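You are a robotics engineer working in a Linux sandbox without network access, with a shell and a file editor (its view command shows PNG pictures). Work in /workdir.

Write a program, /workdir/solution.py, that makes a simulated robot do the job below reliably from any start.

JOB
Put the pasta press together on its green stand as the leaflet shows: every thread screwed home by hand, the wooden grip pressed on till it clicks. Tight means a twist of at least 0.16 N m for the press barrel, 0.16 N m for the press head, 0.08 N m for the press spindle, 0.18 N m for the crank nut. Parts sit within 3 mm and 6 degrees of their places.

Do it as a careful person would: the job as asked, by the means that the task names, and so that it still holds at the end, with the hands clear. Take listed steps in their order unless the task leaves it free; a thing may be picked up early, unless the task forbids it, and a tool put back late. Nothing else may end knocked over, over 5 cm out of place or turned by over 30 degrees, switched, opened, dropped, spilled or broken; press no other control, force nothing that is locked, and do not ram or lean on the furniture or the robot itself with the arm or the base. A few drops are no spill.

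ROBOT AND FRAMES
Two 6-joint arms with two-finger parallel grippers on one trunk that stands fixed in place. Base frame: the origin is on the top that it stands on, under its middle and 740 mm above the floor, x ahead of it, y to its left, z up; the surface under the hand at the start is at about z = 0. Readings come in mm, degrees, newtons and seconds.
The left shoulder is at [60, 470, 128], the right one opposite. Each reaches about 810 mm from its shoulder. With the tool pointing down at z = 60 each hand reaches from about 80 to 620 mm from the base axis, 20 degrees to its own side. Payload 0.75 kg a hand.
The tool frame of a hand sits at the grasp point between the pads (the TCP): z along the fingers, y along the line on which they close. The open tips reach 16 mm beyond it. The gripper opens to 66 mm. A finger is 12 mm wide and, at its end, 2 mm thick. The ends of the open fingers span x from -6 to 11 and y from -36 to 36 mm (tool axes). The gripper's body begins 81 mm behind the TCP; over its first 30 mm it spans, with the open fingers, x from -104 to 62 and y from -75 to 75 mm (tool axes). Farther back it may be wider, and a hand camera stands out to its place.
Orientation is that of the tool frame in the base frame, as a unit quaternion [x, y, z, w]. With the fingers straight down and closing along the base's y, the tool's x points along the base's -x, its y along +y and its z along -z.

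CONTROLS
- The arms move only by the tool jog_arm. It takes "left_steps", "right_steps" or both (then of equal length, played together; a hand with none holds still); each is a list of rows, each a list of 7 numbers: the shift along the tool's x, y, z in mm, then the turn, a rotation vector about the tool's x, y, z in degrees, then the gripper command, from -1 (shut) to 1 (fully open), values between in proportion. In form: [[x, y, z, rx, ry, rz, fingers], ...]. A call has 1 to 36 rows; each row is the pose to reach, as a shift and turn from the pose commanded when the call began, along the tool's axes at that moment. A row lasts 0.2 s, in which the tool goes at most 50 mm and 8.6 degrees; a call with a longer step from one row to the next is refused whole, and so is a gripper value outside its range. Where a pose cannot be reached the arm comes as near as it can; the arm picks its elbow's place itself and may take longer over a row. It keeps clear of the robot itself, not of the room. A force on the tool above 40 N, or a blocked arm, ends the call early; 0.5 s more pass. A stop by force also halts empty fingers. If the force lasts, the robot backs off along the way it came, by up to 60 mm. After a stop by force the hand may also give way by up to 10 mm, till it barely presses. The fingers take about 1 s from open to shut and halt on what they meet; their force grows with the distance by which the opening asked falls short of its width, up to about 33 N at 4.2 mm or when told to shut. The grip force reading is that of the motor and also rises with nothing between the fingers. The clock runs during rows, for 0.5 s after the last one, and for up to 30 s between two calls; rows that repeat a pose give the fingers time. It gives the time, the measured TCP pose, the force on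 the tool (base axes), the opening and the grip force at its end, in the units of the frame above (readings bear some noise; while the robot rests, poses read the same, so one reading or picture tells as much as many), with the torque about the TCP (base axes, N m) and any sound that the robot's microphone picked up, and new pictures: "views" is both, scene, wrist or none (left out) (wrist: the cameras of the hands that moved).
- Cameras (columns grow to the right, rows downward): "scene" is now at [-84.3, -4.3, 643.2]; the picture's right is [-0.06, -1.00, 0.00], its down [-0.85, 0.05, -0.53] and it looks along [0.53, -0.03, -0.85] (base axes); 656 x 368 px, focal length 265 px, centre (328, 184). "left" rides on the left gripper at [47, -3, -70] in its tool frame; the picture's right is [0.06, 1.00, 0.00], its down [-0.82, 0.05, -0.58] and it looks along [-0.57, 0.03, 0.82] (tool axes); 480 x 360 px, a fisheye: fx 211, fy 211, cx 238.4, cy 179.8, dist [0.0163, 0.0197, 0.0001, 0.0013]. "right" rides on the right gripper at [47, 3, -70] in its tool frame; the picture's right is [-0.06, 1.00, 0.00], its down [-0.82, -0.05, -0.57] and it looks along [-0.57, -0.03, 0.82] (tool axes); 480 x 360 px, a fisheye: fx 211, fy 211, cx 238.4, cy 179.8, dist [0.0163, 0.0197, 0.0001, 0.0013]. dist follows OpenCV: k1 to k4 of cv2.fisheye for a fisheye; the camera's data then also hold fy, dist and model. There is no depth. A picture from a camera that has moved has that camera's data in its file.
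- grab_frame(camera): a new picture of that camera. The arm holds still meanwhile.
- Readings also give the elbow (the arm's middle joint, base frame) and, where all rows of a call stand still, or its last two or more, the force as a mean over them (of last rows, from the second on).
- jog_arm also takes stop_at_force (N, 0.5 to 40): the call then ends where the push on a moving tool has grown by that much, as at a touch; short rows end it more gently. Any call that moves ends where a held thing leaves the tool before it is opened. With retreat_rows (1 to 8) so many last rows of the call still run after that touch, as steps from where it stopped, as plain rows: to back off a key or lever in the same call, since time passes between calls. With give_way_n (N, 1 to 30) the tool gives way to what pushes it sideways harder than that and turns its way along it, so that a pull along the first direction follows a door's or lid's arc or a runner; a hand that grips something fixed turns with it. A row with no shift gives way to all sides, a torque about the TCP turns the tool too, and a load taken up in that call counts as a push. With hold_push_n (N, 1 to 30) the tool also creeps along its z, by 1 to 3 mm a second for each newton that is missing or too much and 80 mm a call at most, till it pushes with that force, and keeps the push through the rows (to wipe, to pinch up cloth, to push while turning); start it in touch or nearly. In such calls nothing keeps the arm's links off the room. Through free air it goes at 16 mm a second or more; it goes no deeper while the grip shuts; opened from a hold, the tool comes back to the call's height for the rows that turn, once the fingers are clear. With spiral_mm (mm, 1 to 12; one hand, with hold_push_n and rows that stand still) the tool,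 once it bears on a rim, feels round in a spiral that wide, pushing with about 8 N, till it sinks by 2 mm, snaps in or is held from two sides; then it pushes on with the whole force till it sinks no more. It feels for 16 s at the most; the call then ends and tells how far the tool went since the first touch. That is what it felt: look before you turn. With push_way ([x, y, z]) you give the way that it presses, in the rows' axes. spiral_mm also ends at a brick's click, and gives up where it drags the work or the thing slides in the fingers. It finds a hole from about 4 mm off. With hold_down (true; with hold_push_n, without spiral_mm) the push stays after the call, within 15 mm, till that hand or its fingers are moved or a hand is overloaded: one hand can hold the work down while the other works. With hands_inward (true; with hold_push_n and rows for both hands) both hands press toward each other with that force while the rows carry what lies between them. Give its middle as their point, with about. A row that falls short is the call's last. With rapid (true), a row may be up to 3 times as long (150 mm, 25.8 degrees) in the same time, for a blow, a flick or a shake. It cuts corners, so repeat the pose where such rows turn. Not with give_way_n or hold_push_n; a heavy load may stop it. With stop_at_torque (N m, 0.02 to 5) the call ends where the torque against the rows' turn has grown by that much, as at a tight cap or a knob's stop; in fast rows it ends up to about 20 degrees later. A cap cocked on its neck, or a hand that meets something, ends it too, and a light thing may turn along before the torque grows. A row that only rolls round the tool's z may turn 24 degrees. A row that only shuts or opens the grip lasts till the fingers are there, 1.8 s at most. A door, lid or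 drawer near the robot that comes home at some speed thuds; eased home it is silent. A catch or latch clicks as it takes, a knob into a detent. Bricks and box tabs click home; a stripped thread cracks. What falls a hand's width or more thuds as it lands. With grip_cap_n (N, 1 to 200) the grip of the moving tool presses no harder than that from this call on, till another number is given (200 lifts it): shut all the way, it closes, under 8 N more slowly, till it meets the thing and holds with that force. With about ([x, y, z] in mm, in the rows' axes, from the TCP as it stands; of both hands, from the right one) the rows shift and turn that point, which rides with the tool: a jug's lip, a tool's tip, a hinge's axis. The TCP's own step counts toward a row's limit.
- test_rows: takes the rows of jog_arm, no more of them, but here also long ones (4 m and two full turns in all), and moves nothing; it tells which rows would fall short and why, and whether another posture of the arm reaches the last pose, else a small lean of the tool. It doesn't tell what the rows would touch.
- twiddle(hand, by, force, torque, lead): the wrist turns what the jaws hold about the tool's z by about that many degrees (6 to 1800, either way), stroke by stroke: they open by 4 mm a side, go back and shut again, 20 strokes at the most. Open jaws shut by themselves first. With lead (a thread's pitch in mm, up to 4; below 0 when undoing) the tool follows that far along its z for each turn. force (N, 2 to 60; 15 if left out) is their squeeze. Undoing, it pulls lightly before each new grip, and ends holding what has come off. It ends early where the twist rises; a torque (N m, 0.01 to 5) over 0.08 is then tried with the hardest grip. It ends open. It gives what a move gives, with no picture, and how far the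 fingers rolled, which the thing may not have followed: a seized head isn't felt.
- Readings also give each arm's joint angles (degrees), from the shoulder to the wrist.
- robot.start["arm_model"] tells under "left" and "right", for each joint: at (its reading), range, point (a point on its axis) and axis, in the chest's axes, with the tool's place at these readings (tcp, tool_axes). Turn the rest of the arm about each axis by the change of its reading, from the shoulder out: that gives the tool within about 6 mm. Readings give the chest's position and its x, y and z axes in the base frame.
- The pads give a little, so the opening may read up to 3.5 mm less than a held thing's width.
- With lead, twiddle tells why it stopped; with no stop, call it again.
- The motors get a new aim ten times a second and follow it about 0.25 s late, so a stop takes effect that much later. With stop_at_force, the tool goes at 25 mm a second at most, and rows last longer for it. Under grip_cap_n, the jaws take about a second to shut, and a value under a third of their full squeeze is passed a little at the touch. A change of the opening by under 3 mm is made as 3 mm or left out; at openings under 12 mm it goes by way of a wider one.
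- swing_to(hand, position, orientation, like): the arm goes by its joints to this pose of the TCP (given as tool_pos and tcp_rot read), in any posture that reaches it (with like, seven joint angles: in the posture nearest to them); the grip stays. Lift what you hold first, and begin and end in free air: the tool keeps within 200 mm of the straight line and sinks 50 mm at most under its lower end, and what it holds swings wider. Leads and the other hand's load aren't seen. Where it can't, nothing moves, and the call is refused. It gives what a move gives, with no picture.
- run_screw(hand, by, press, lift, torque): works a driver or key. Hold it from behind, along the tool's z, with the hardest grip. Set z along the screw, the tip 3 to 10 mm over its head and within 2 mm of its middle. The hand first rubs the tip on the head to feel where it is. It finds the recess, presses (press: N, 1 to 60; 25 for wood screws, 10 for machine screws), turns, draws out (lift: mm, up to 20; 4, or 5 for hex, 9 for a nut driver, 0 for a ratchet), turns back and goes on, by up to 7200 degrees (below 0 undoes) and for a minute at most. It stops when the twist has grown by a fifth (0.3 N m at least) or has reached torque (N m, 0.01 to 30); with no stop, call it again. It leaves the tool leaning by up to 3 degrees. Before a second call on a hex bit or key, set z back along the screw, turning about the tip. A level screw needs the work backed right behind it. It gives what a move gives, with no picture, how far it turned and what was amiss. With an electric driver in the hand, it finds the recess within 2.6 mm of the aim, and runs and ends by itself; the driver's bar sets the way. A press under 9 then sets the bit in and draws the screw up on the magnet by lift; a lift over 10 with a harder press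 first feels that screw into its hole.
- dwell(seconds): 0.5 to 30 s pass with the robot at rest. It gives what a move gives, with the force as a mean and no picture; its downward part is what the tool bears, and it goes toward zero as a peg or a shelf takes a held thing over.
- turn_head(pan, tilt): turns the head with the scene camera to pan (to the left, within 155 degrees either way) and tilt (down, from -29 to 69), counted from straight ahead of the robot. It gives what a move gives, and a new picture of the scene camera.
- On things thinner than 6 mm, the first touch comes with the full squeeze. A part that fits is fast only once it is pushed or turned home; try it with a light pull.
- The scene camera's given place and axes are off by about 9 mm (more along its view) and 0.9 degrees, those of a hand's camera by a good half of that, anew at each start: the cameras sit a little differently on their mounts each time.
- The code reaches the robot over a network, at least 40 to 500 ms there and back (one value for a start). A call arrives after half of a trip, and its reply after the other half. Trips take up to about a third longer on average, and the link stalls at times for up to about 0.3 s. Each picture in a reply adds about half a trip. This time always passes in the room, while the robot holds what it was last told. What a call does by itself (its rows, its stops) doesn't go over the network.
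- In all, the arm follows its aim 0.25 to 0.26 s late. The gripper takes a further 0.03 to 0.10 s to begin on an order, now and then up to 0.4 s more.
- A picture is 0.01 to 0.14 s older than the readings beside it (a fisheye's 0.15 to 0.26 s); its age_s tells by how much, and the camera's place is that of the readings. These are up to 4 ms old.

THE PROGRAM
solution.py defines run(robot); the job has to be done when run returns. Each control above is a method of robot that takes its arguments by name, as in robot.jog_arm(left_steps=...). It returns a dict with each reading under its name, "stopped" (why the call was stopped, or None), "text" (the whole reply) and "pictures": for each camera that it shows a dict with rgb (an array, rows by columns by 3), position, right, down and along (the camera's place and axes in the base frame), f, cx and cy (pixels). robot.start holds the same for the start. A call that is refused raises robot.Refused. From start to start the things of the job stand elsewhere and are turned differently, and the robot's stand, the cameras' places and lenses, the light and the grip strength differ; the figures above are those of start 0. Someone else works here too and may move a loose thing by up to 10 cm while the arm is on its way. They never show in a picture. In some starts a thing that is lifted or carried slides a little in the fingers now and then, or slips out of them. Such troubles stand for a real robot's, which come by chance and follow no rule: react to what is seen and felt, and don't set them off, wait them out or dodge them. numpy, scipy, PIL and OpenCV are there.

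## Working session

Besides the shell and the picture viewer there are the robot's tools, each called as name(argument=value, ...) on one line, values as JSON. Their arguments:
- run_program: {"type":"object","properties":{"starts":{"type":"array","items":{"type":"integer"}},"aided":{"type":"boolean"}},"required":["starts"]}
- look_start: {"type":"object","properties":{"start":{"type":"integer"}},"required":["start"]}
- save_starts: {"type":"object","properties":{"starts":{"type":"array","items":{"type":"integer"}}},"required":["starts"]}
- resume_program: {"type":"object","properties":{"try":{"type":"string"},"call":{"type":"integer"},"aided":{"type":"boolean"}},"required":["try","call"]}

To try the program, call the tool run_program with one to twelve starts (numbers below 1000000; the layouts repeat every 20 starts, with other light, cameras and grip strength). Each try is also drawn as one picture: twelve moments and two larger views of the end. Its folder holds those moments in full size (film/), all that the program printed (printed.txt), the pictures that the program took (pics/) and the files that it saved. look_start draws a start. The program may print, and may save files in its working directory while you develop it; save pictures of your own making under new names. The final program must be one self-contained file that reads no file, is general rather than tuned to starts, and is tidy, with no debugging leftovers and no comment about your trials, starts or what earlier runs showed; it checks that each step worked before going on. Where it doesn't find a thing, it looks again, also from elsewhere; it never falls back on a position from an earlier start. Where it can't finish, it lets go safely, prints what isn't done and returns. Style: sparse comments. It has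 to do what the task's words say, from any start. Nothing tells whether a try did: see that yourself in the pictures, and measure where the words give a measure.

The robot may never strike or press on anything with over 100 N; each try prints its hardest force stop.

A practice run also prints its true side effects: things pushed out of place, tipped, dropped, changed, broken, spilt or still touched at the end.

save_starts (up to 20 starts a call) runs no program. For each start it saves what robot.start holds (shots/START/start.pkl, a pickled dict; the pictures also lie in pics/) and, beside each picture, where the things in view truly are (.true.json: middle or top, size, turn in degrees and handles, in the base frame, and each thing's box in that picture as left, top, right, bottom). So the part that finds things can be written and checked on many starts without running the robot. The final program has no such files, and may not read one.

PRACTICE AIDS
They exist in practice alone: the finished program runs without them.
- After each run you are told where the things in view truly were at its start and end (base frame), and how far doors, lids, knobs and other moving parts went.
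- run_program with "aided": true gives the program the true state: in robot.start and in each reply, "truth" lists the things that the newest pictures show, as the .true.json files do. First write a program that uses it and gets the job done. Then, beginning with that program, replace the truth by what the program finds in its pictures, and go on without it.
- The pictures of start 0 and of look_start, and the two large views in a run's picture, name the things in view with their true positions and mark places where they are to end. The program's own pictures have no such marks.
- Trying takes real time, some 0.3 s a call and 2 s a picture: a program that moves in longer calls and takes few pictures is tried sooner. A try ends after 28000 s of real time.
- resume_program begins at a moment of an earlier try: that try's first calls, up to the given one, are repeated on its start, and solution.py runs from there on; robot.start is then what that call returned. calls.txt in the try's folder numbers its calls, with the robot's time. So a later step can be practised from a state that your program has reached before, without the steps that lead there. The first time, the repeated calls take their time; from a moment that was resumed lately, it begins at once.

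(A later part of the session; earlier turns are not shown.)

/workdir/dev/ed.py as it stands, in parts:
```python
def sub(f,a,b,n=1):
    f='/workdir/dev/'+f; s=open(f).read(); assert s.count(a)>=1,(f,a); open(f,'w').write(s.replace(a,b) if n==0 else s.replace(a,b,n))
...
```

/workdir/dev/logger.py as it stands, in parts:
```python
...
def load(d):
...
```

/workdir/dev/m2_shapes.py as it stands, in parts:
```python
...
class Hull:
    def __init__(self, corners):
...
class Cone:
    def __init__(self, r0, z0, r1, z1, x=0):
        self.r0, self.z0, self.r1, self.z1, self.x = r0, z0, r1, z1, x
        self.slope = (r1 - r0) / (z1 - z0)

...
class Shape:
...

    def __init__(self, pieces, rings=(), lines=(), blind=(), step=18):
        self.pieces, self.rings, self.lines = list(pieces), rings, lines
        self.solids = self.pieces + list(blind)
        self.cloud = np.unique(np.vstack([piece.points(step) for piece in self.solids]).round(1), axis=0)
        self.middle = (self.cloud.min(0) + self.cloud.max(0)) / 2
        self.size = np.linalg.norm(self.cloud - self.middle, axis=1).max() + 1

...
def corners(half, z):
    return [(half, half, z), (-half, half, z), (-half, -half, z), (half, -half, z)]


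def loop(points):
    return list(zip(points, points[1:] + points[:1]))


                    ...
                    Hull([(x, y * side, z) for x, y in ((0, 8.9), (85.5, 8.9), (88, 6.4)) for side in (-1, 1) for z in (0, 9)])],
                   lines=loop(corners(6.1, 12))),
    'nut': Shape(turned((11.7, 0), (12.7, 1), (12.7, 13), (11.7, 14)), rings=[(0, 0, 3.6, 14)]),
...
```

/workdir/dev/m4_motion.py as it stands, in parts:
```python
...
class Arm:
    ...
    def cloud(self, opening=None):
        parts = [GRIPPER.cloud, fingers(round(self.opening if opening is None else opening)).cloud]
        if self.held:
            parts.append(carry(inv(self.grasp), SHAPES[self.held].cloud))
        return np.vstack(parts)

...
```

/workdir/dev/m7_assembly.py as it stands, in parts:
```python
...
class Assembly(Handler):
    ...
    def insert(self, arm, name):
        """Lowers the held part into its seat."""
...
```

```bash
cd /workdir; cat dev/tracer.py dev/res.py dev/drop.py dev/t23.py dev/ed.py dev/look.py; ls runs | tail -20
```

```text
"""dev only: wraps the program's methods, writes trace.txt, saves states"""
import sys; sys.path.insert(0,'/workdir/dev')
import pickle, glob, time, traceback, re
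import numpy as np
from logger import Log
from devtools import NAME
np.set_printoptions(precision=1, suppress=True, linewidth=200)
LONG={v:k for k,v in NAME.items()}
def install(M,robot,first=0,save=True):
    L=Log(robot,first); f=open('trace.txt','w'); A=M.Assembly; DEG=M.DEG
    def say(*a): print(L.n,f"{L.last.get('t',0):.0f}s",*a,file=f,flush=True)
    L.say=say
    def tr(name):
        t=L.truth.get(LONG[name]); return f"true {t['centre']} y{t['yaw']:.0f} t{t['tilt']}" if t else ''
    def wrap(cls,meth,after=None,before=None):
        old=getattr(cls,meth)
        def new(self,*a,**k):
            if before: before(self,*a,**k)
            try: r=old(self,*a,**k)
            except M.Trouble as e:
                if not getattr(e,'said',0): say('TROUBLE in',meth,':',e); print(f'[{L.n} {meth}: {e}]',end=' '); e.said=1
                raise
            if after: after(self,r,*a,**k)
            return r
        setattr(cls,meth,new)
    def dump(c,tag):
        if not save: return
        V=c.views; c.views=[]; W=[a.view for a in c.arms]; c.robot=None
        for a in c.arms: a.robot=None; a.view=None
        pickle.dump((c,L.truth,L.n),open(f'state_{tag}.pkl','wb')); c.views=V; c.robot=L
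        for a,w in zip(c.arms,W): a.robot=L; a.view=w
    def tag(t): L.tag=t
    def rel(c,name,T): return T[:3,3]-c.axis(name)
    lean=lambda T: round(np.degrees(np.arccos(np.clip(-T[2,2],-1,1))))
    tilt=lambda T: round(np.degrees(np.arccos(np.clip(T[2,2],-1,1))),1)
    wrap(A,'survey',lambda c,r:(say('survey',{k:(v[:2,3]).round().tolist() for k,v in c.room.poses.items()},'missing',[n for n in M.LOOSE if n not in c.room.poses]),dump(c,'survey')))
    wrap(A,'mount',lambda c,r,n:say('DONE',n,tr(n)),lambda c,n:(dump(c,f'{n}_{L.n}'),say('MOUNT',n),tag(n)))
    wrap(A,'search',lambda c,r,n:(say('found',n,c.room.poses[n][:3,3],tr(n)),print(f'[{L.n} found {n} t{tilt(c.room.poses[n]):.0f}]',end=' ')))
    wrap(A,'pick',lambda c,r,a,n,g:say('picked',n,a.hand,'lean',g.lean,'steep',lean(c.room.last_pose@g.pose),'open',g.opening,'gap',a.gap,'force',L.last[a.hand+'_grip_force'],'pad',M.carry(a.grasp,M.PAD),'lean now',lean(a.grasp)),lambda c,a,n,g:(setattr(c.room,'last_pose',c.room.poses[n]),say('pick',n,a.hand,c.room.poses[n][:3,3],'tilt',tilt(c.room.poses[n]),'q',a.links.inverse(c.room.poses[n]@g.pose)/DEG)))
    wrap(A,'examine',lambda c,r,n,p:say('  examine',n,p,r and (M.carry(c.room.poses[n],M.SHAPES[n].middle),tilt(c.room.poses[n])),tr(n)))
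    wrap(A,'nudge',lambda c,r,n:(say('nudged',n,c.room.last_seen[n]),print(f'[{L.n} nudged {n}]',end=' ')))
    wrap(A,'refit'); wrap(A,'free_place'); wrap(A,'strokes',lambda c,r,n:say('strokes',n,r[0].hand,np.array(r[1:])/DEG))
    wrap(A,'put_down',lambda c,r,a,o=None:say('put down',M.carry(a.tool,M.PAD)))
    wrap(A,'confirm',lambda c,r,n,p,V,s=1:len(V)==1 and say('  confirm',n,r[0] and round(r[0],2),r[1] is not None and M.between(p,r[1])[:3]))
    def inhand(c,r,a):
        say('  in hand',a.held,f'{r.score:.2f} n{r.count} s{r.surprise:.1f}','pad',M.carry(a.grasp,M.PAD),'lean',lean(a.grasp),'foot',rel(c,a.held,r.pose) if a.held!='grip' or 'crank' in c.built else '','tilt',tilt(r.pose),'F',a.force,tr(a.held))
    wrap(A,'in_hand',inhand)
    wrap(A,'sight_seat',lambda c,r,v,n,o:say('  seat',r))
    def measured(c,r,a,w,n):
        if w:
            f,h=c.dev; say('  side',f'{f.score:.2f} n{f.count} s{f.surprise:.1f}','foot',a.load[:3,3]-r,'tilt',tilt(a.load),'pad',M.carry(a.grasp,M.PAD),'lean',lean(a.grasp))
            import devtools,cv2
            u=lambda v,X:v.project(X).clip([70,80],[410,280])
            ims=[devtools.draw(x.view,[x],3,(*(u(x.view,X)-[70,80]),*(u(x.view,X)+[70,80])),f'{L.n} {n}',flip=True) for x in (h,f) for X in [M.carry(x.pose,x.shape.middle*[0,0,.7])]]
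            cv2.imwrite(f'm_{L.n:03d}.png',np.hstack([np.array(i)[:478,:418] for i in ims])[...,::-1])
    wrap(A,'measure',measured)
    wrap(M.Arm,'lower',lambda a,r,T,p:say('  lowered',L.n-a.n0,M.carry(T,p)-M.carry(a.tool,p)),lambda a,*x:setattr(a,'n0',L.n))
    wrap(A,'sunk',lambda c,r,a,w,n:(say(' sunk',r,'head',round(M.heading(a.tool)/DEG),'aim z',(a.target@M.inv(a.grasp))[2,3].round(1)),r or print(f'[{n} hung]',end=' ')))
    wrap(A,'insert',lambda c,r,a,n:say('inserted',n,rel(c,n,a.load),'q',a.joints/DEG))
    wrap(A,'sight_part',lambda c,r,v,n,h:say('  sight',n,f'{r.score:.2f} n{r.count}',rel(c,n,r.pose),'tilt',tilt(r.pose),tr(n)))
    wrap(A,'sight_crank',lambda c,r:say('crank turned',round(r/DEG,1),round(M.yaw_of(c.room.poses['crank'])/DEG,1),tr('crank'))); wrap(A,'inspect'); wrap(A,'inspect_piston'); wrap(A,'screw',None,lambda c,n:dump(c,f'{n}_screw_{L.n}'))
    wrap(A,'find_square',lambda c,r:say('square',round(c.square/DEG,1),tr('spindle')))
    wrap(A,'press',lambda c,r,*a:say('pressed'),lambda c,n,*a:dump(c,f'{n}_press_{L.n}')); wrap(A,'press_crank'); wrap(A,'press_grip')
    wrap(M.Arm,'travel')
    def settled(a,r,T,p,across=1.0,height=2.0):
        m=M.carry(T,p)-M.carry(a.tool,p); n=L.n-a.n0
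        if n>3 or np.linalg.norm(m[:2])>across or abs(m[2])>height: say('  settle',n,m,across,height)
    wrap(M.Arm,'settle',settled,lambda a,*x,**k:setattr(a,'n0',L.n))
    def played(a,r,path,opening=None,hold=0,look=False,**o):
        s=[l for l in a.text.split('\n') if not l.startswith(('t:','left_','right_','chest','head pan','left joints','right joints')) and l.strip() and not l.startswith(('stops so far','hardest press'))]
        if 'stop_at_torque' in o: say('  stroke',round(M.heading(a.tool)/DEG),'pad',M.carry(a.tool,M.PAD),'Tz',a.torque[2],'F',a.force,'gap',a.gap,' '.join(s)[:60])
        elif s: say('  text',' '.join(s)[:200])
        if hold==2: say('  push tip',M.carry(a.tool,M.TIP),'F',a.force)
    wrap(M.Arm,'play',played)
    return L
def restore(L,run,tag):
    c,truth,n=pickle.load(open(sorted(glob.glob(f'/workdir/runs/{run}/state_{tag}*.pkl'))[0],'rb'))
    L.truth={**truth,**L.truth}; L.n=n; c.robot=L
    for a in c.arms:
        a.robot=L
        if not hasattr(a,'width'): a.width=a.gap
        if not hasattr(a,'parked'): a.parked=c.busy is not a
    c.arms[0].other,c.arms[1].other=c.arms[::-1]
    if not hasattr(c.room,'last_seen'): c.room.last_seen={}
    if not hasattr(c.room,'walls'): c.room.walls=np.array([c.room.poses['stand'][0,3]+380,590.])
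    if not hasattr(c.room,'heard'): c.room.heard=''
    return c
import sys; sys.path.insert(0, '/workdir/dev')
import m7_assembly as M, tracer as T
def go(robot,run,tag,names,tries=3):
    L=T.install(M,robot); c=T.restore(L,run,tag)
    try:
        for n in names: c.persist(c.mount,n,tries)
        print('ok')
    except M.Trouble as e: print('stopped',e)
    c.withdraw()
"""dev only: lets go of parts in mid-air to test search and regrasp"""
import sys; sys.path.insert(0, '/workdir/dev')
import m7_assembly as M, tracer as T
from m7_assembly import *
def go(robot,run,tag,names,seed=0,times=3,high=(40,260)):
    L=T.install(M,robot); c=T.restore(L,run,tag); rng=np.random.default_rng(seed); c.square=0.3
    axis=c.axis; c.axis=lambda n: axis(n if 'crank' in c.built else 'die')
    for name in names:
        print(f'\n{name}',end=' ')
        for k in range(times+1):
            n0=L.n; L.tag=name; L.say('CYCLE',name)
            try: arm=c.persist(lambda n:c.fetch(n,c.seating_cost(n)),name,5)
            except Trouble as e: print(f'FAILED at {L.n}: {e}'); break
            print(f'{L.n-n0}',end=' ')
            if k==times:
                try: c.put_down(arm)
                except Trouble: c.recover(name)
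                break
            b=c.berth(arm,name,arm.grasp,arm.width)
            for k in range(30):
                u=rng.uniform(0,1); here=arm.load; there=frame(c.axis(name)+(SEATS[name].rim+24)*UP,rz(b[2] if b else 0))
                P=nudged(here,between(here,there)*u); P[:2,3]+=rng.normal(0,15,2); P[2,3]=max(P[2,3],rng.uniform(*high)*rng.uniform(.3,1)); G=P@arm.grasp
                q=arm.links.inverse(G)
                if leeway(q)>0 and arm.clearance([q],arm.cloud())>15: break
            try: arm.travel(G)
            except Trouble: L.say('(slipped by itself)')
            if arm.held:
                arm.held=None; c.room.last_seen[name]=arm.tool[:3,3]; L.say('DROP',name,arm.tool[:3,3]); arm.grip(min(OPEN,arm.width+12))
            c.recover(name)
    c.withdraw()
from look import *
import m3_vision
c=pickle.load(open('/workdir/runs/038_start105/state_survey.pkl','rb'))[0]; c.room.heard=''
V=[]
for n,kw,r,t in pickle.load(open('k42.pkl','rb')):
    if 't' in r:
        for a in c.arms: a.note(r)
    for h,p in (r.get('pictures') or {}).items():
        if kw['n'] in(177,178,179): V.append(View(c.arms[h=='right'],p))
c.room.poses.pop('crank'); name='crank'; place=np.array([172.5,3.9,0]); others=c.room.bodies()
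res=[]
for way in LOOSE[name][1]:
    ways=LOOSE[name][1]; LOOSE[name]=('red',[way]); like,pose=spot_anyhow(V,name,others,place,np.zeros(3)); LOOSE[name]=('red',ways)
    f=Fit(V,SHAPES[name],pose,spread(.5,.5),others); print(way,round(like,2),round(f.score,2),likeness(name,f),carry(pose,SHAPES[name].middle),pose[:3,2]); res.append((like,f))
f=max(res,key=lambda r:r[0])[1]
out([crop(v,place+10*UP,[f],60,3.5) for v in V],3)
def sub(f,a,b,n=1):
    f='/workdir/dev/'+f; s=open(f).read(); assert s.count(a)>=1,(f,a); open(f,'w').write(s.replace(a,b) if n==0 else s.replace(a,b,n))
def cut(f,a,b,new):
    f='/workdir/dev/'+f; s=open(f).read(); i=s.index(a); j=s.index(b,i) if b else len(s); open(f,'w').write(s[:i]+new+s[j:])
"""views of a traced run: cell,V=replay('035_start9'); V[call number]"""
import sys; sys.path.insert(0,'/workdir/dev')
from m7_assembly import *
from devtools import draw, sheet, NAME, true_pose
from logger import load
import pickle, glob
np.set_printoptions(precision=1, suppress=True, linewidth=170)
def replay(run,want=None,state='survey'):
    d='/workdir/runs/'+run; c=pickle.load(open(sorted(glob.glob(f'{d}/state_{state}*.pkl'))[0],'rb'))[0]; c.room.heard=''; V={}; truth={}
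    for name,kw,r,t in load(d):
        if 't' in r:
            for a in c.arms: a.note(r)
        for x in r.get('truth') or []: truth[NAME[x['name']]]=x
        for h,p in (r.get('pictures') or {}).items():
            if h in SIDE and (want is None or kw['n'] in want): v=V[kw['n']]=View(c.arms[h=='right'],p); v.truth=dict(truth); v.tag=t
    return c,V
def crop(v,X,bodies=(),w=70,s=2.5,text='',h=None):
    h=h or w; u=v.project(X).clip([w,h],[480-w,360-h]); return draw(v,bodies,s,(u[0]-w,u[1]-h,u[0]+w,u[1]+h),text,flip=True)
def out(ims,n=4): sheet(ims,n,'/workdir/v/a.png')
029_start9
030_start9
031_start9
032_start9
033_start9
034_start9
035_start4
035_start9
036_start9
037_start9
038_start100
038_start101
038_start102
038_start103
038_start104
038_start105
039_start100
040_start100
041_start100
042_start105
```

```bash
cd /workdir/dev; cp -r /workdir/dev/m*.py old/ 2>/dev/null; mkdir -p old/c; cp m[1-7]_*.py old/c/; python3 - <<'E'
from ed import *
sub('m2_shapes.py',"def __init__(self, pieces, rings=(), lines=(), blind=(), step=18):","def __init__(self, pieces, rings=(), lines=(), blind=(), step=18, middle=None):")
sub('m2_shapes.py',"self.middle = (self.cloud.min(0) + self.cloud.max(0)) / 2","self.middle = np.array(middle, float) if middle else (self.cloud.min(0) + self.cloud.max(0)) / 2")
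sub('m2_shapes.py',"lines=loop(corners(6.1, 12))),","lines=loop(corners(6.1, 12)), middle=(34, 0, 6)),")
E
time python3 t23.py
```

```text
(0,) 0.13 0.43 (np.float64(0.3417558489182637), 1.0027624309392265) [175.8   2.5   4.6] [-0.1  0.1  1. ]
(6, 90) 0.8 0.79 (np.float64(0.7946752924613354), 1.0) [169.4   3.5  11.1] [ 0.2 -1.  -0. ]
(6, -90) 0.74 0.75 (np.float64(0.7458109367328387), 1.0) [168.9   5.4  11.1] [-0.2  1.   0. ]
(-14, 180) 0.23 0.33 (np.float64(0.23153151929840066), 1.0) [174.9   8.7  18.3] [-0.2 -0.1 -1. ]
real	0m4.769s
user	0m4.824s
sys	0m0.056s
```

View /workdir/v/a.png

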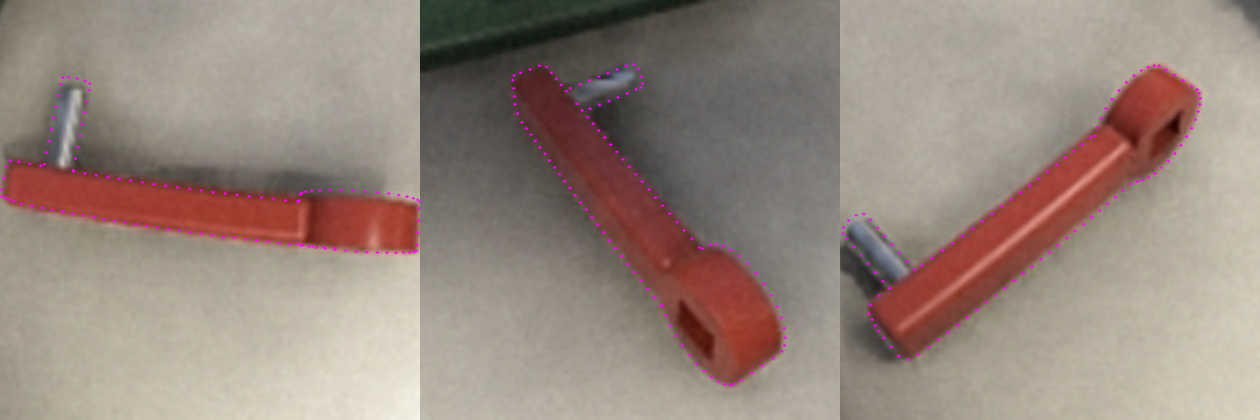

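```bash
cd /workdir; grep -h "  text" runs/04[0-2]*/trace.txt runs/038*/trace.txt | sed 's/^[0-9]* [0-9]*s *//; s/[0-9.]\+/N/g' | sort | uniq -c | sort -rn | head -20; grep -h "out of reach" runs/042*/trace.txt | head -5; grep -h "stroke " runs/038*/trace.txt | sed 's/.*gap [0-9.]* //; s/[0-9.]\+/N/g' | sort | uniq -c | sort -rn | head
```

```text
    386 text stops so far: N, the hardest at N N
    336 text hardest press of base, trunk or arm so far: N N stops so far: N
     22 text heard: thud
     10 text the right upper arm leant on something, up to N N hardest press of base, trunk or arm so far: N N stops so far: N
      5 text the right upper arm leant on something, up to N N hardest press of base, trunk or arm so far: N N stops so far: N stopped in row N (right hand): the arm was blocked (upper arm on something outside);
      4 text heard: thud, thud
      2 text stops so far: N, the hardest at N N stopped in row N (right hand): the force on the tool passed its limit at N N (the readings are from after the stop); the commanded pose is now the measured one
      2 text heard: thud, thud, thud
      2 text heard: snap
      1 text the right upper arm leant on something, up to N N hardest press of base, trunk or arm so far: N N stops so far: N stopped in row N (right hand): the arm was blocked (upper arm on something outside)
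      1 text stopped in row N (left hand): the held thing left the tool; the commanded pose is now the measured one
      1 text right hand out of reach, approached as far as the arm can: row N (row N: the arm would meet the robot's body; short by N mm and N degrees)
      1 text left hand out of reach, approached as far as the arm can: row N (row N: joint N at its end (N is at the shoulder); short by N mm and N degrees)
      1 text heard: thud stops so far: N, the hardest at N N
1165 4804s   text right hand out of reach, approached as far as the arm can: row 5 (row 5: the arm would meet the robot's body; short by 11.0 mm and 8.0 degrees)
    134 
     40 stops so far: N, the hardest at N N
     17 stopped in row N (right hand): the torque grew by the amount
     17 stopped in row N (left hand): the torque grew by the amount 
      7 stops so far: N, the hardest at N N stopped in row N (left 
      3 stopped in row N (right hand): the torque grew by the amoun
      1 stops so far: N, the hardest at N N stopped in row N (left
      1 stopped in row N (left hand): the torque grew by the amount
```

```bash
cd /workdir/dev; python3 - <<'E'
from logger import load
seen=set()
for run in ['038_start100','038_start105','042_start105']:
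  try:
    for name,kw,r,t in load('/workdir/runs/'+run):
        s=r.get('stopped')
        if s and str(s)[:30] not in seen: seen.add(str(s)[:30]); print(run,kw['n'],repr(s)); print('   KEYS',[k for k in r if not k.startswith(('left','right'))])
        if 'out of reach' in r.get('text','') and 'o' not in seen: seen.add('o'); print(r['text'][:900]); print([ (k,r[k]) for k in r if not k.startswith(('left','right','text','pictures','truth'))])
  except Exception as e: print(run,e)
E
```

```text
038_start100 115 'stopped in row 9 (right hand): the torque grew by the amount asked; the commanded pose is now the measured one'
   KEYS ['stopped', 'text', 't', 'chest position', 'chest axes', 'head pan, tilt', 'stopped in row 9 (right hand)', 'truth', 'pictures']
038_start100 121 'stopped in row 3 (right hand): the torque grew by the amount asked; the commanded pose is now the measured one'
   KEYS ['stopped', 'text', 't', 'chest position', 'chest axes', 'head pan, tilt', 'stopped in row 3 (right hand)', 'truth', 'pictures']
038_start100 233 'stopped in row 16 (right hand): the torque grew by the amount asked; the commanded pose is now the measured one'
   KEYS ['stopped', 'text', 't', 'chest position', 'chest axes', 'head pan, tilt', 'stopped in row 16 (right hand)', 'truth', 'pictures']
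038_start100 238 'stopped in row 2 (right hand): the torque grew by the amount asked; the commanded pose is now the measured one'
   KEYS ['stopped', 'text', 't', 'chest position', 'chest axes', 'head pan, tilt', 'stopped in row 2 (right hand)', 'truth', 'pictures']
038_start100 366 'stopped in row 5 (right hand): the torque grew by the amount asked; the commanded pose is now the measured one'
   KEYS ['stopped', 'text', 't', 'chest position', 'chest axes', 'head pan, tilt', 'stopped in row 5 (right hand)', 'truth', 'pictures']
038_start100 563 'stopped in row 19 (right hand): the torque grew by the amount asked; the commanded pose is now the measured one'
   KEYS ['stopped', 'text', 't', 'chest position', 'chest axes', 'head pan, tilt', 'stopped in row 19 (right hand)', 'truth', 'pictures']
038_start100 574 'stopped in row 6 (right hand): the torque grew by the amount asked; the commanded pose is now the measured one'
   KEYS ['stopped', 'text', 't', 'chest position', 'chest axes', 'head pan, tilt', 'stopped in row 6 (right hand)', 'truth', 'pictures']
038_start105 117 'stopped in row 9 (left hand): the torque grew by the amount asked; the commanded pose is now the measured one'
   KEYS ['stopped', 'text', 't', 'chest position', 'chest axes', 'head pan, tilt', 'stopped in row 9 (left hand)', 'truth', 'pictures']
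038_start105 123 'stopped in row 3 (left hand): the torque grew by the amount asked; the commanded pose is now the measured one'
   KEYS ['stopped', 'text', 't', 'chest position', 'chest axes', 'head pan, tilt', 'stopped in row 3 (left hand)', 'truth', 'pictures']
038_start105 128 'stopped in row 5 (left hand): the torque grew by the amount asked; the commanded pose is now the measured one'
   KEYS ['stopped', 'text', 't', 'chest position', 'chest axes', 'head pan, tilt', 'stopped in row 5 (left hand)', 'truth', 'pictures']
038_start105 220 'stopped in row 17 (right hand): the torque grew by the amount asked; the commanded pose is now the measured one'
   KEYS ['stopped', 'text', 't', 'chest position', 'chest axes', 'head pan, tilt', 'stopped in row 17 (right hand)', 'truth', 'pictures']
038_start105 230 'stopped in row 4 (right hand): the torque grew by the amount asked; the commanded pose is now the measured one'
   KEYS ['stopped', 'text', 't', 'chest position', 'chest axes', 'head pan, tilt', 'stopped in row 4 (right hand)', 'truth', 'pictures']
038_start105 320 'stopped in row 8 (right hand): the torque grew by the amount asked; the commanded pose is now the measured one'
   KEYS ['stopped', 'text', 't', 'chest position', 'chest axes', 'head pan, tilt', 'stopped in row 8 (right hand)', 'truth', 'pictures']
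t: 4804.1
left_tool_pos: [270.5, 440.8, 245.8]
left_tcp_rot: [0.129, 0.989, -0.004, 0.066]
left_contact_force: [1.4, 0.6, 0.2]
left_wrist_torque: [-0.02, 0.0, 0.02]
left_finger_gap: 65.9
left_grip_force: 0.0
left_joint angles: [7.5, -32.7, 0.0, 116.8, 0.5, 88.4, -7.5]
left_elbow: [-51.0, 485.0, 413.0]
right_tool_pos: [50.3, -329.5, 94.5]
right_tcp_rot: [0.442, 0.823, -0.188, 0.302]
right_contact_force: [0.0, 0.3, 2.3]
right_wrist_torque: [-0.03, 0.03, -0.02]
right_finger_gap: 65.9
right_grip_force: 0.0
right_joint angles: [106.5, -4.9, 0.0, 133.8, -8.8, 92.0, 165.9]
right_elbow: [51.1, -438.0, 432.1]
right hand out of reach, approached as far as the arm can: row 5 (row 5: the arm would meet the robot's body; short by 11.0 mm and 8.0 degrees)
right joints allow a turn about the tool's z of: [10.0, 0.0]
chest position: [-0.2, -0.1, 128.0]
chest axes: [[1.0, 0.0, 0.0], [0.0, 1.0, 0.0], [0.0
[('stopped', None), ('t', 4804.1), ('chest position', [-0.2, -0.1, 128.0]), ('chest axes', [[1.0, 0.0, 0.0], [0.0, 1.0, 0.0], [0.0, 0.0, 1.0]]), ('head pan, tilt', [0.3, 63.3])]
```

```bash
cd /workdir; grep -n "upper arm leant" runs/04[0-2]*/trace.txt runs/038*/trace.txt | cut -c1-230 | head -20; grep -n "joint . at its end" runs/0[34]*/trace.txt | cut -c1-250; grep -n "passed its limit" runs/0[34]*/trace.txt | cut -c1-150
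```

```text
runs/038_start101/trace.txt:136:287 801s   text the right upper arm leant on something, up to 48 N hardest press of base, trunk or arm so far: 45 N stops so far: 1 stopped in row 4 (right hand): the arm was blocked (upper arm on s
runs/038_start101/trace.txt:139:289 804s   text the right upper arm leant on something, up to 5 N hardest press of base, trunk or arm so far: 45 N stops so far: 1
runs/038_start101/trace.txt:207:357 1070s   text the right upper arm leant on something, up to 45 N hardest press of base, trunk or arm so far: 45 N stops so far: 2 stopped in row 5 (right hand): the arm was blocked (upper arm on 
runs/038_start101/trace.txt:209:358 1071s   text the right upper arm leant on something, up to 12 N hardest press of base, trunk or arm so far: 45 N stops so far: 2
runs/038_start101/trace.txt:210:359 1073s   text the right upper arm leant on something, up to 20 N hardest press of base, trunk or arm so far: 45 N stops so far: 2
runs/038_start101/trace.txt:275:424 1325s   text the right upper arm leant on something, up to 43 N hardest press of base, trunk or arm so far: 45 N stops so far: 3 stopped in row 5 (right hand): the arm was blocked (upper arm on 
runs/038_start101/trace.txt:277:425 1326s   text the right upper arm leant on something, up to 8 N hardest press of base, trunk or arm so far: 45 N stops so far: 3
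runs/038_start101/trace.txt:278:426 1328s   text the right upper arm leant on something, up to 12 N hardest press of base, trunk or arm so far: 45 N stops so far: 3
runs/038_start101/trace.txt:348:496 1603s   text the right upper arm leant on something, up to 57 N hardest press of base, trunk or arm so far: 57 N stops so far: 4 stopped in row 5 (right hand): the arm was blocked (upper arm on 
runs/038_start101/trace.txt:350:497 1604s   text the right upper arm leant on something, up to 9 N hardest press of base, trunk or arm so far: 57 N stops so far: 4
runs/038_start101/trace.txt:351:498 1606s   text the right upper arm leant on something, up to 12 N hardest press of base, trunk or arm so far: 57 N stops so far: 4
runs/038_start101/trace.txt:420:567 1879s   text the right upper arm leant on something, up to 45 N hardest press of base, trunk or arm so far: 57 N stops so far: 5 stopped in row 11 (right hand): the arm was blocked (upper arm on
runs/038_start101/trace.txt:422:568 1880s   text the right upper arm leant on something, up to 13 N hardest press of base, trunk or arm so far: 57 N stops so far: 5
runs/038_start101/trace.txt:423:569 1882s   text the right upper arm leant on something, up to 11 N hardest press of base, trunk or arm so far: 57 N stops so far: 5
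runs/038_start101/trace.txt:493:639 2153s   text the right upper arm leant on something, up to 42 N hardest press of base, trunk or arm so far: 57 N stops so far: 6 stopped in row 5 (right hand): the arm was blocked (upper arm on 
runs/038_start101/trace.txt:496:641 2156s   text the right upper arm leant on something, up to 6 N hardest press of base, trunk or arm so far: 57 N stops so far: 6
runs/038_start102/trace.txt:50:84 219s   text left hand out of reach, approached as far as the arm can: row 3 (row 3: joint 5 at its end (1 is at the shoulder); short by 6.0 mm and 0.0 degrees)
runs/038_start104/trace.txt:67:143 325s   text stops so far: 1, the hardest at 46 N stopped in row 6 (right hand): the force on the tool passed its li
runs/038_start104/trace.txt:70:145 328s   text stops so far: 2, the hardest at 46 N stopped in row 6 (right hand): the force on the tool passed its li
```

```bash
cd /workdir; sed -n 122,142p runs/038_start101/trace.txt | cut -c1-260; echo; sed -n 55,72p runs/038_start104/trace.txt | cut -c1-220;echo; sed -n 45,52p runs/038_start102/trace.txt | cut -c1-220; python3 - <<'E'
import sys; sys.path.insert(0,'/workdir/dev')
from logger import load
for name,kw,r,t in load('/workdir/runs/038_start101'):
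    if kw['n'] in (286,287): print(kw['n'],r['text'][:1100])
E
```

```text
208 506s   seat [-1.   1.1 -0.5]
208 506s   side 0.48 n116 s5.0 foot [ -4.6   5.8 187.2] tilt 15.1 pad [-3.2  6.6 35.5] lean 31
210 509s   lowered 0 [-0.  -0.   2.5]
211 511s   in hand head 0.80 n209 s4.6 pad [-0.9  1.9 35.8] lean 30 foot [ -1.9   2.5 186.5] tilt 1.9 F [ 3.  -4.6  2.5] true [349.0, 83.0, 204.0] y124 t3
211 511s   seat [-0.4 -0.2  0.4]
212 511s   seat [-1.   0.3 -0.5]
212 511s   side 0.69 n123 s1.5 foot [ -1.5   1.7 185. ] tilt 3.6 pad [-0.5  1.8 37.4] lean 28
212 511s  sunk True head -53 aim z 181.8
212 511s inserted head [ -1.9   1.5 185. ] q [52.8  2.6 91.8  1.3 54.  -0.7]
214 516s   sight head 0.44 n194 [  0.6  -1.6 185.3] tilt 0.1 true [355.0, 73.0, 199.0] y126 t20
216 526s   sight head 0.41 n165 [ -0.7  -1.4 183. ] tilt 0.2 true [355.0, 73.0, 199.0] y126 t20
217 529s   sight head 0.36 n168 [  1.1   0.2 184.2] tilt 0.4 true [355.0, 73.0, 199.0] y126 t20
217 529s TROUBLE in inspect : the head is not on the press
220 537s MOUNT head
287 801s   text the right upper arm leant on something, up to 48 N hardest press of base, trunk or arm so far: 45 N stops so far: 1 stopped in row 4 (right hand): the arm was blocked (upper arm on something outside);
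287 801s TROUBLE in travel : the right arm was stopped on its way
288 802s   text hardest press of base, trunk or arm so far: 45 N stops so far: 1
289 804s   text the right upper arm leant on something, up to 5 N hardest press of base, trunk or arm so far: 45 N stops so far: 1
290 808s MOUNT head
291 811s   text hardest press of base, trunk or arm so far: 45 N stops so far: 1
292 816s   text hardest press of base, trunk or arm so far: 45 N stops so far: 1

117 279s   stroke -115 pad [300.2 132.2 160.4] Tz 0.05 F [-5.6  5.4  0.3] gap 43.2 
121 288s   stroke -42 pad [299.9 132.3 160.3] Tz -0.24 F [ 0.  -0.3  0.6] gap 43.2 stopped in row 8 (left hand): the torque grew by the amount 
127 296s   stroke 2 pad [299.7 132.  160.9] Tz -0.28 F [-0.1  2.5 -2.9] gap 44.4 stopped in row 3 (left hand): the torque grew by the amount 
132 301s   stroke -1 pad [300.5 132.2 160. ] Tz -0.13 F [ 2.  -1.3  0.3] gap 44.4 stopped in row 3 (left hand): the torque grew by the amount 
134 304s   sight barrel 0.93 n178 [-0.1 -0.1 82.9] tilt 0.1 true [300.0, 130.0, 136.0] y-99 t0
134 304s DONE barrel true [300.0, 130.0, 136.0] y-99 t0
134 304s MOUNT piston
134 304s pick piston left [147.5 137.   -0.7] q [ 71.2  -4.1 130.6  11.1  35.1 -26.9]
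135 309s   confirm piston 0.98 [0.  0.4 0.2]
136 311s   confirm piston 1.0 [-0.   0.3  0.4]
140 318s   in hand piston 0.99 n155 s1.0 pad [-0.1 -0.9 55.6] lean 19 foot [-153.     6.7   49.1] tilt 1.0 F [-0.  -0.6 -3.9] true [147.0, 137.0, 80.0] y-121 t1
140 318s picked piston left lean 20 gap 36.4 force 33.0 pad [-0.1 -0.9 55.6] lean now 19
143 325s   text stops so far: 1, the hardest at 46 N stopped in row 6 (right hand): the force on the tool passed its limit at 46 N (the readings are from after the stop); the commanded pose is now the measured one
143 325s TROUBLE in travel : the right arm was stopped on its way
144 326s   text stops so far: 1, the hardest at 46 N
145 328s   text stops so far: 2, the hardest at 46 N stopped in row 6 (right hand): the force on the tool passed its limit at 40 N (the readings are from after the stop); the commanded pose is now the measured one
146 330s   text stops so far: 2, the hardest at 46 N
147 331s   text stops so far: 2, the hardest at 46 N

78 211s TROUBLE in mount : no hand can take the barrel where it lies
80 214s MOUNT barrel
80 214s TROUBLE in mount : no hand can take the barrel where it lies
82 216s MOUNT barrel
82 216s TROUBLE in mount : no hand can take the barrel where it lies
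84 219s   text left hand out of reach, approached as far as the arm can: row 3 (row 3: joint 5 at its end (1 is at the shoulder); short by 6.0 mm and 0.0 degrees)
84 219s MOUNT barrel
84 219s TROUBLE in mount : no hand can take the barrel where it lies
286 t: 799.6
left_tool_pos: [265.7, 497.9, 251.2]
left_tcp_rot: [-0.089, 0.993, -0.004, 0.082]
left_contact_force: [-1.9, -0.2, -1.4]
left_mean force: [-1.97, 0.1, -1.68]
left_wrist_torque: [0.01, 0.11, -0.02]
left_finger_gap: 66.0
left_grip_force: 0.0
left_joint angles: [-8.6, -34.7, 0.0, 117.1, 1.0, 88.4, 1.7]
left_elbow: [-60.9, 452.0, 409.1]
right_tool_pos: [165.8, -395.5, 205.9]
right_tcp_rot: [-0.279, 0.958, 0.01, -0.064]
right_contact_force: [1.9, 1.3, 1.5]
right_mean force: [1.93, 1.04, 1.29]
right_wrist_torque: [0.08, -0.12, -0.01]
right_finger_gap: 66.0
right_grip_force: 0.1
right_joint angles: [30.6, -40.0, 0.0, 128.5, 3.0, 98.4, -1.6]
right_elbow: [-67.0, -545.0, 396.1]
right joints allow a turn about the tool's z of: [170.0, -170.0]
chest position: [-0.0, 0.0, 127.9]
chest axes: [[1.0, 0.0, 0.0], [0.0, 1.0, 0.0], [0.0, 0.0, 1.0]]
head pan, tilt: [-12.6, 56.5]
287 t: 801.1
left_tool_pos: [266.0, 497.9, 251.4]
left_tcp_rot: [-0.089, 0.993, -0.004, 0.083]
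left_contact_force: [0.7, 0.3, 1.1]
left_wrist_torque: [0.03, 0.13, -0.02]
left_finger_gap: 66.0
left_grip_force: 0.1
left_joint angles: [-8.6, -34.7, 0.0, 117.0, 1.0, 88.3, 1.7]
left_elbow: [-60.9, 452.0, 409.1]
right_tool_pos: [145.9, -379.1, 207.1]
right_tcp_rot: [-0.379, 0.923, 0.003, -0.067]
right_contact_force: [0.1, 1.1, -0.1]
right_wrist_torque: [0.0, -0.05, -0.04]
right_finger_gap: 66.0
right_grip_force: 0.1
right_joint angles: [42.0, -40.7, 0.0, 128.7, 2.9, 99.1, -2.4]
right_elbow: [-52.2, -571.2, 393.9]
right joints allow a turn about the tool's z of: [170.0, -170.0]
the right upper arm leant on something, up to 48 N
chest position: [-0.0, 0.0, 127.9]
chest axes: [[1.0, 0.0, 0.0], [0.0, 1.0, 0.0], [0.0, 0.0, 1.0]]
head pan, tilt: [-12.6, 56.5]
hardest press of base, trunk or arm so far: 45 N
stops so far: 1
stopped in row 4 (right hand): the arm was blocked (upper arm on something outside); the commanded pose is now the measured one
```

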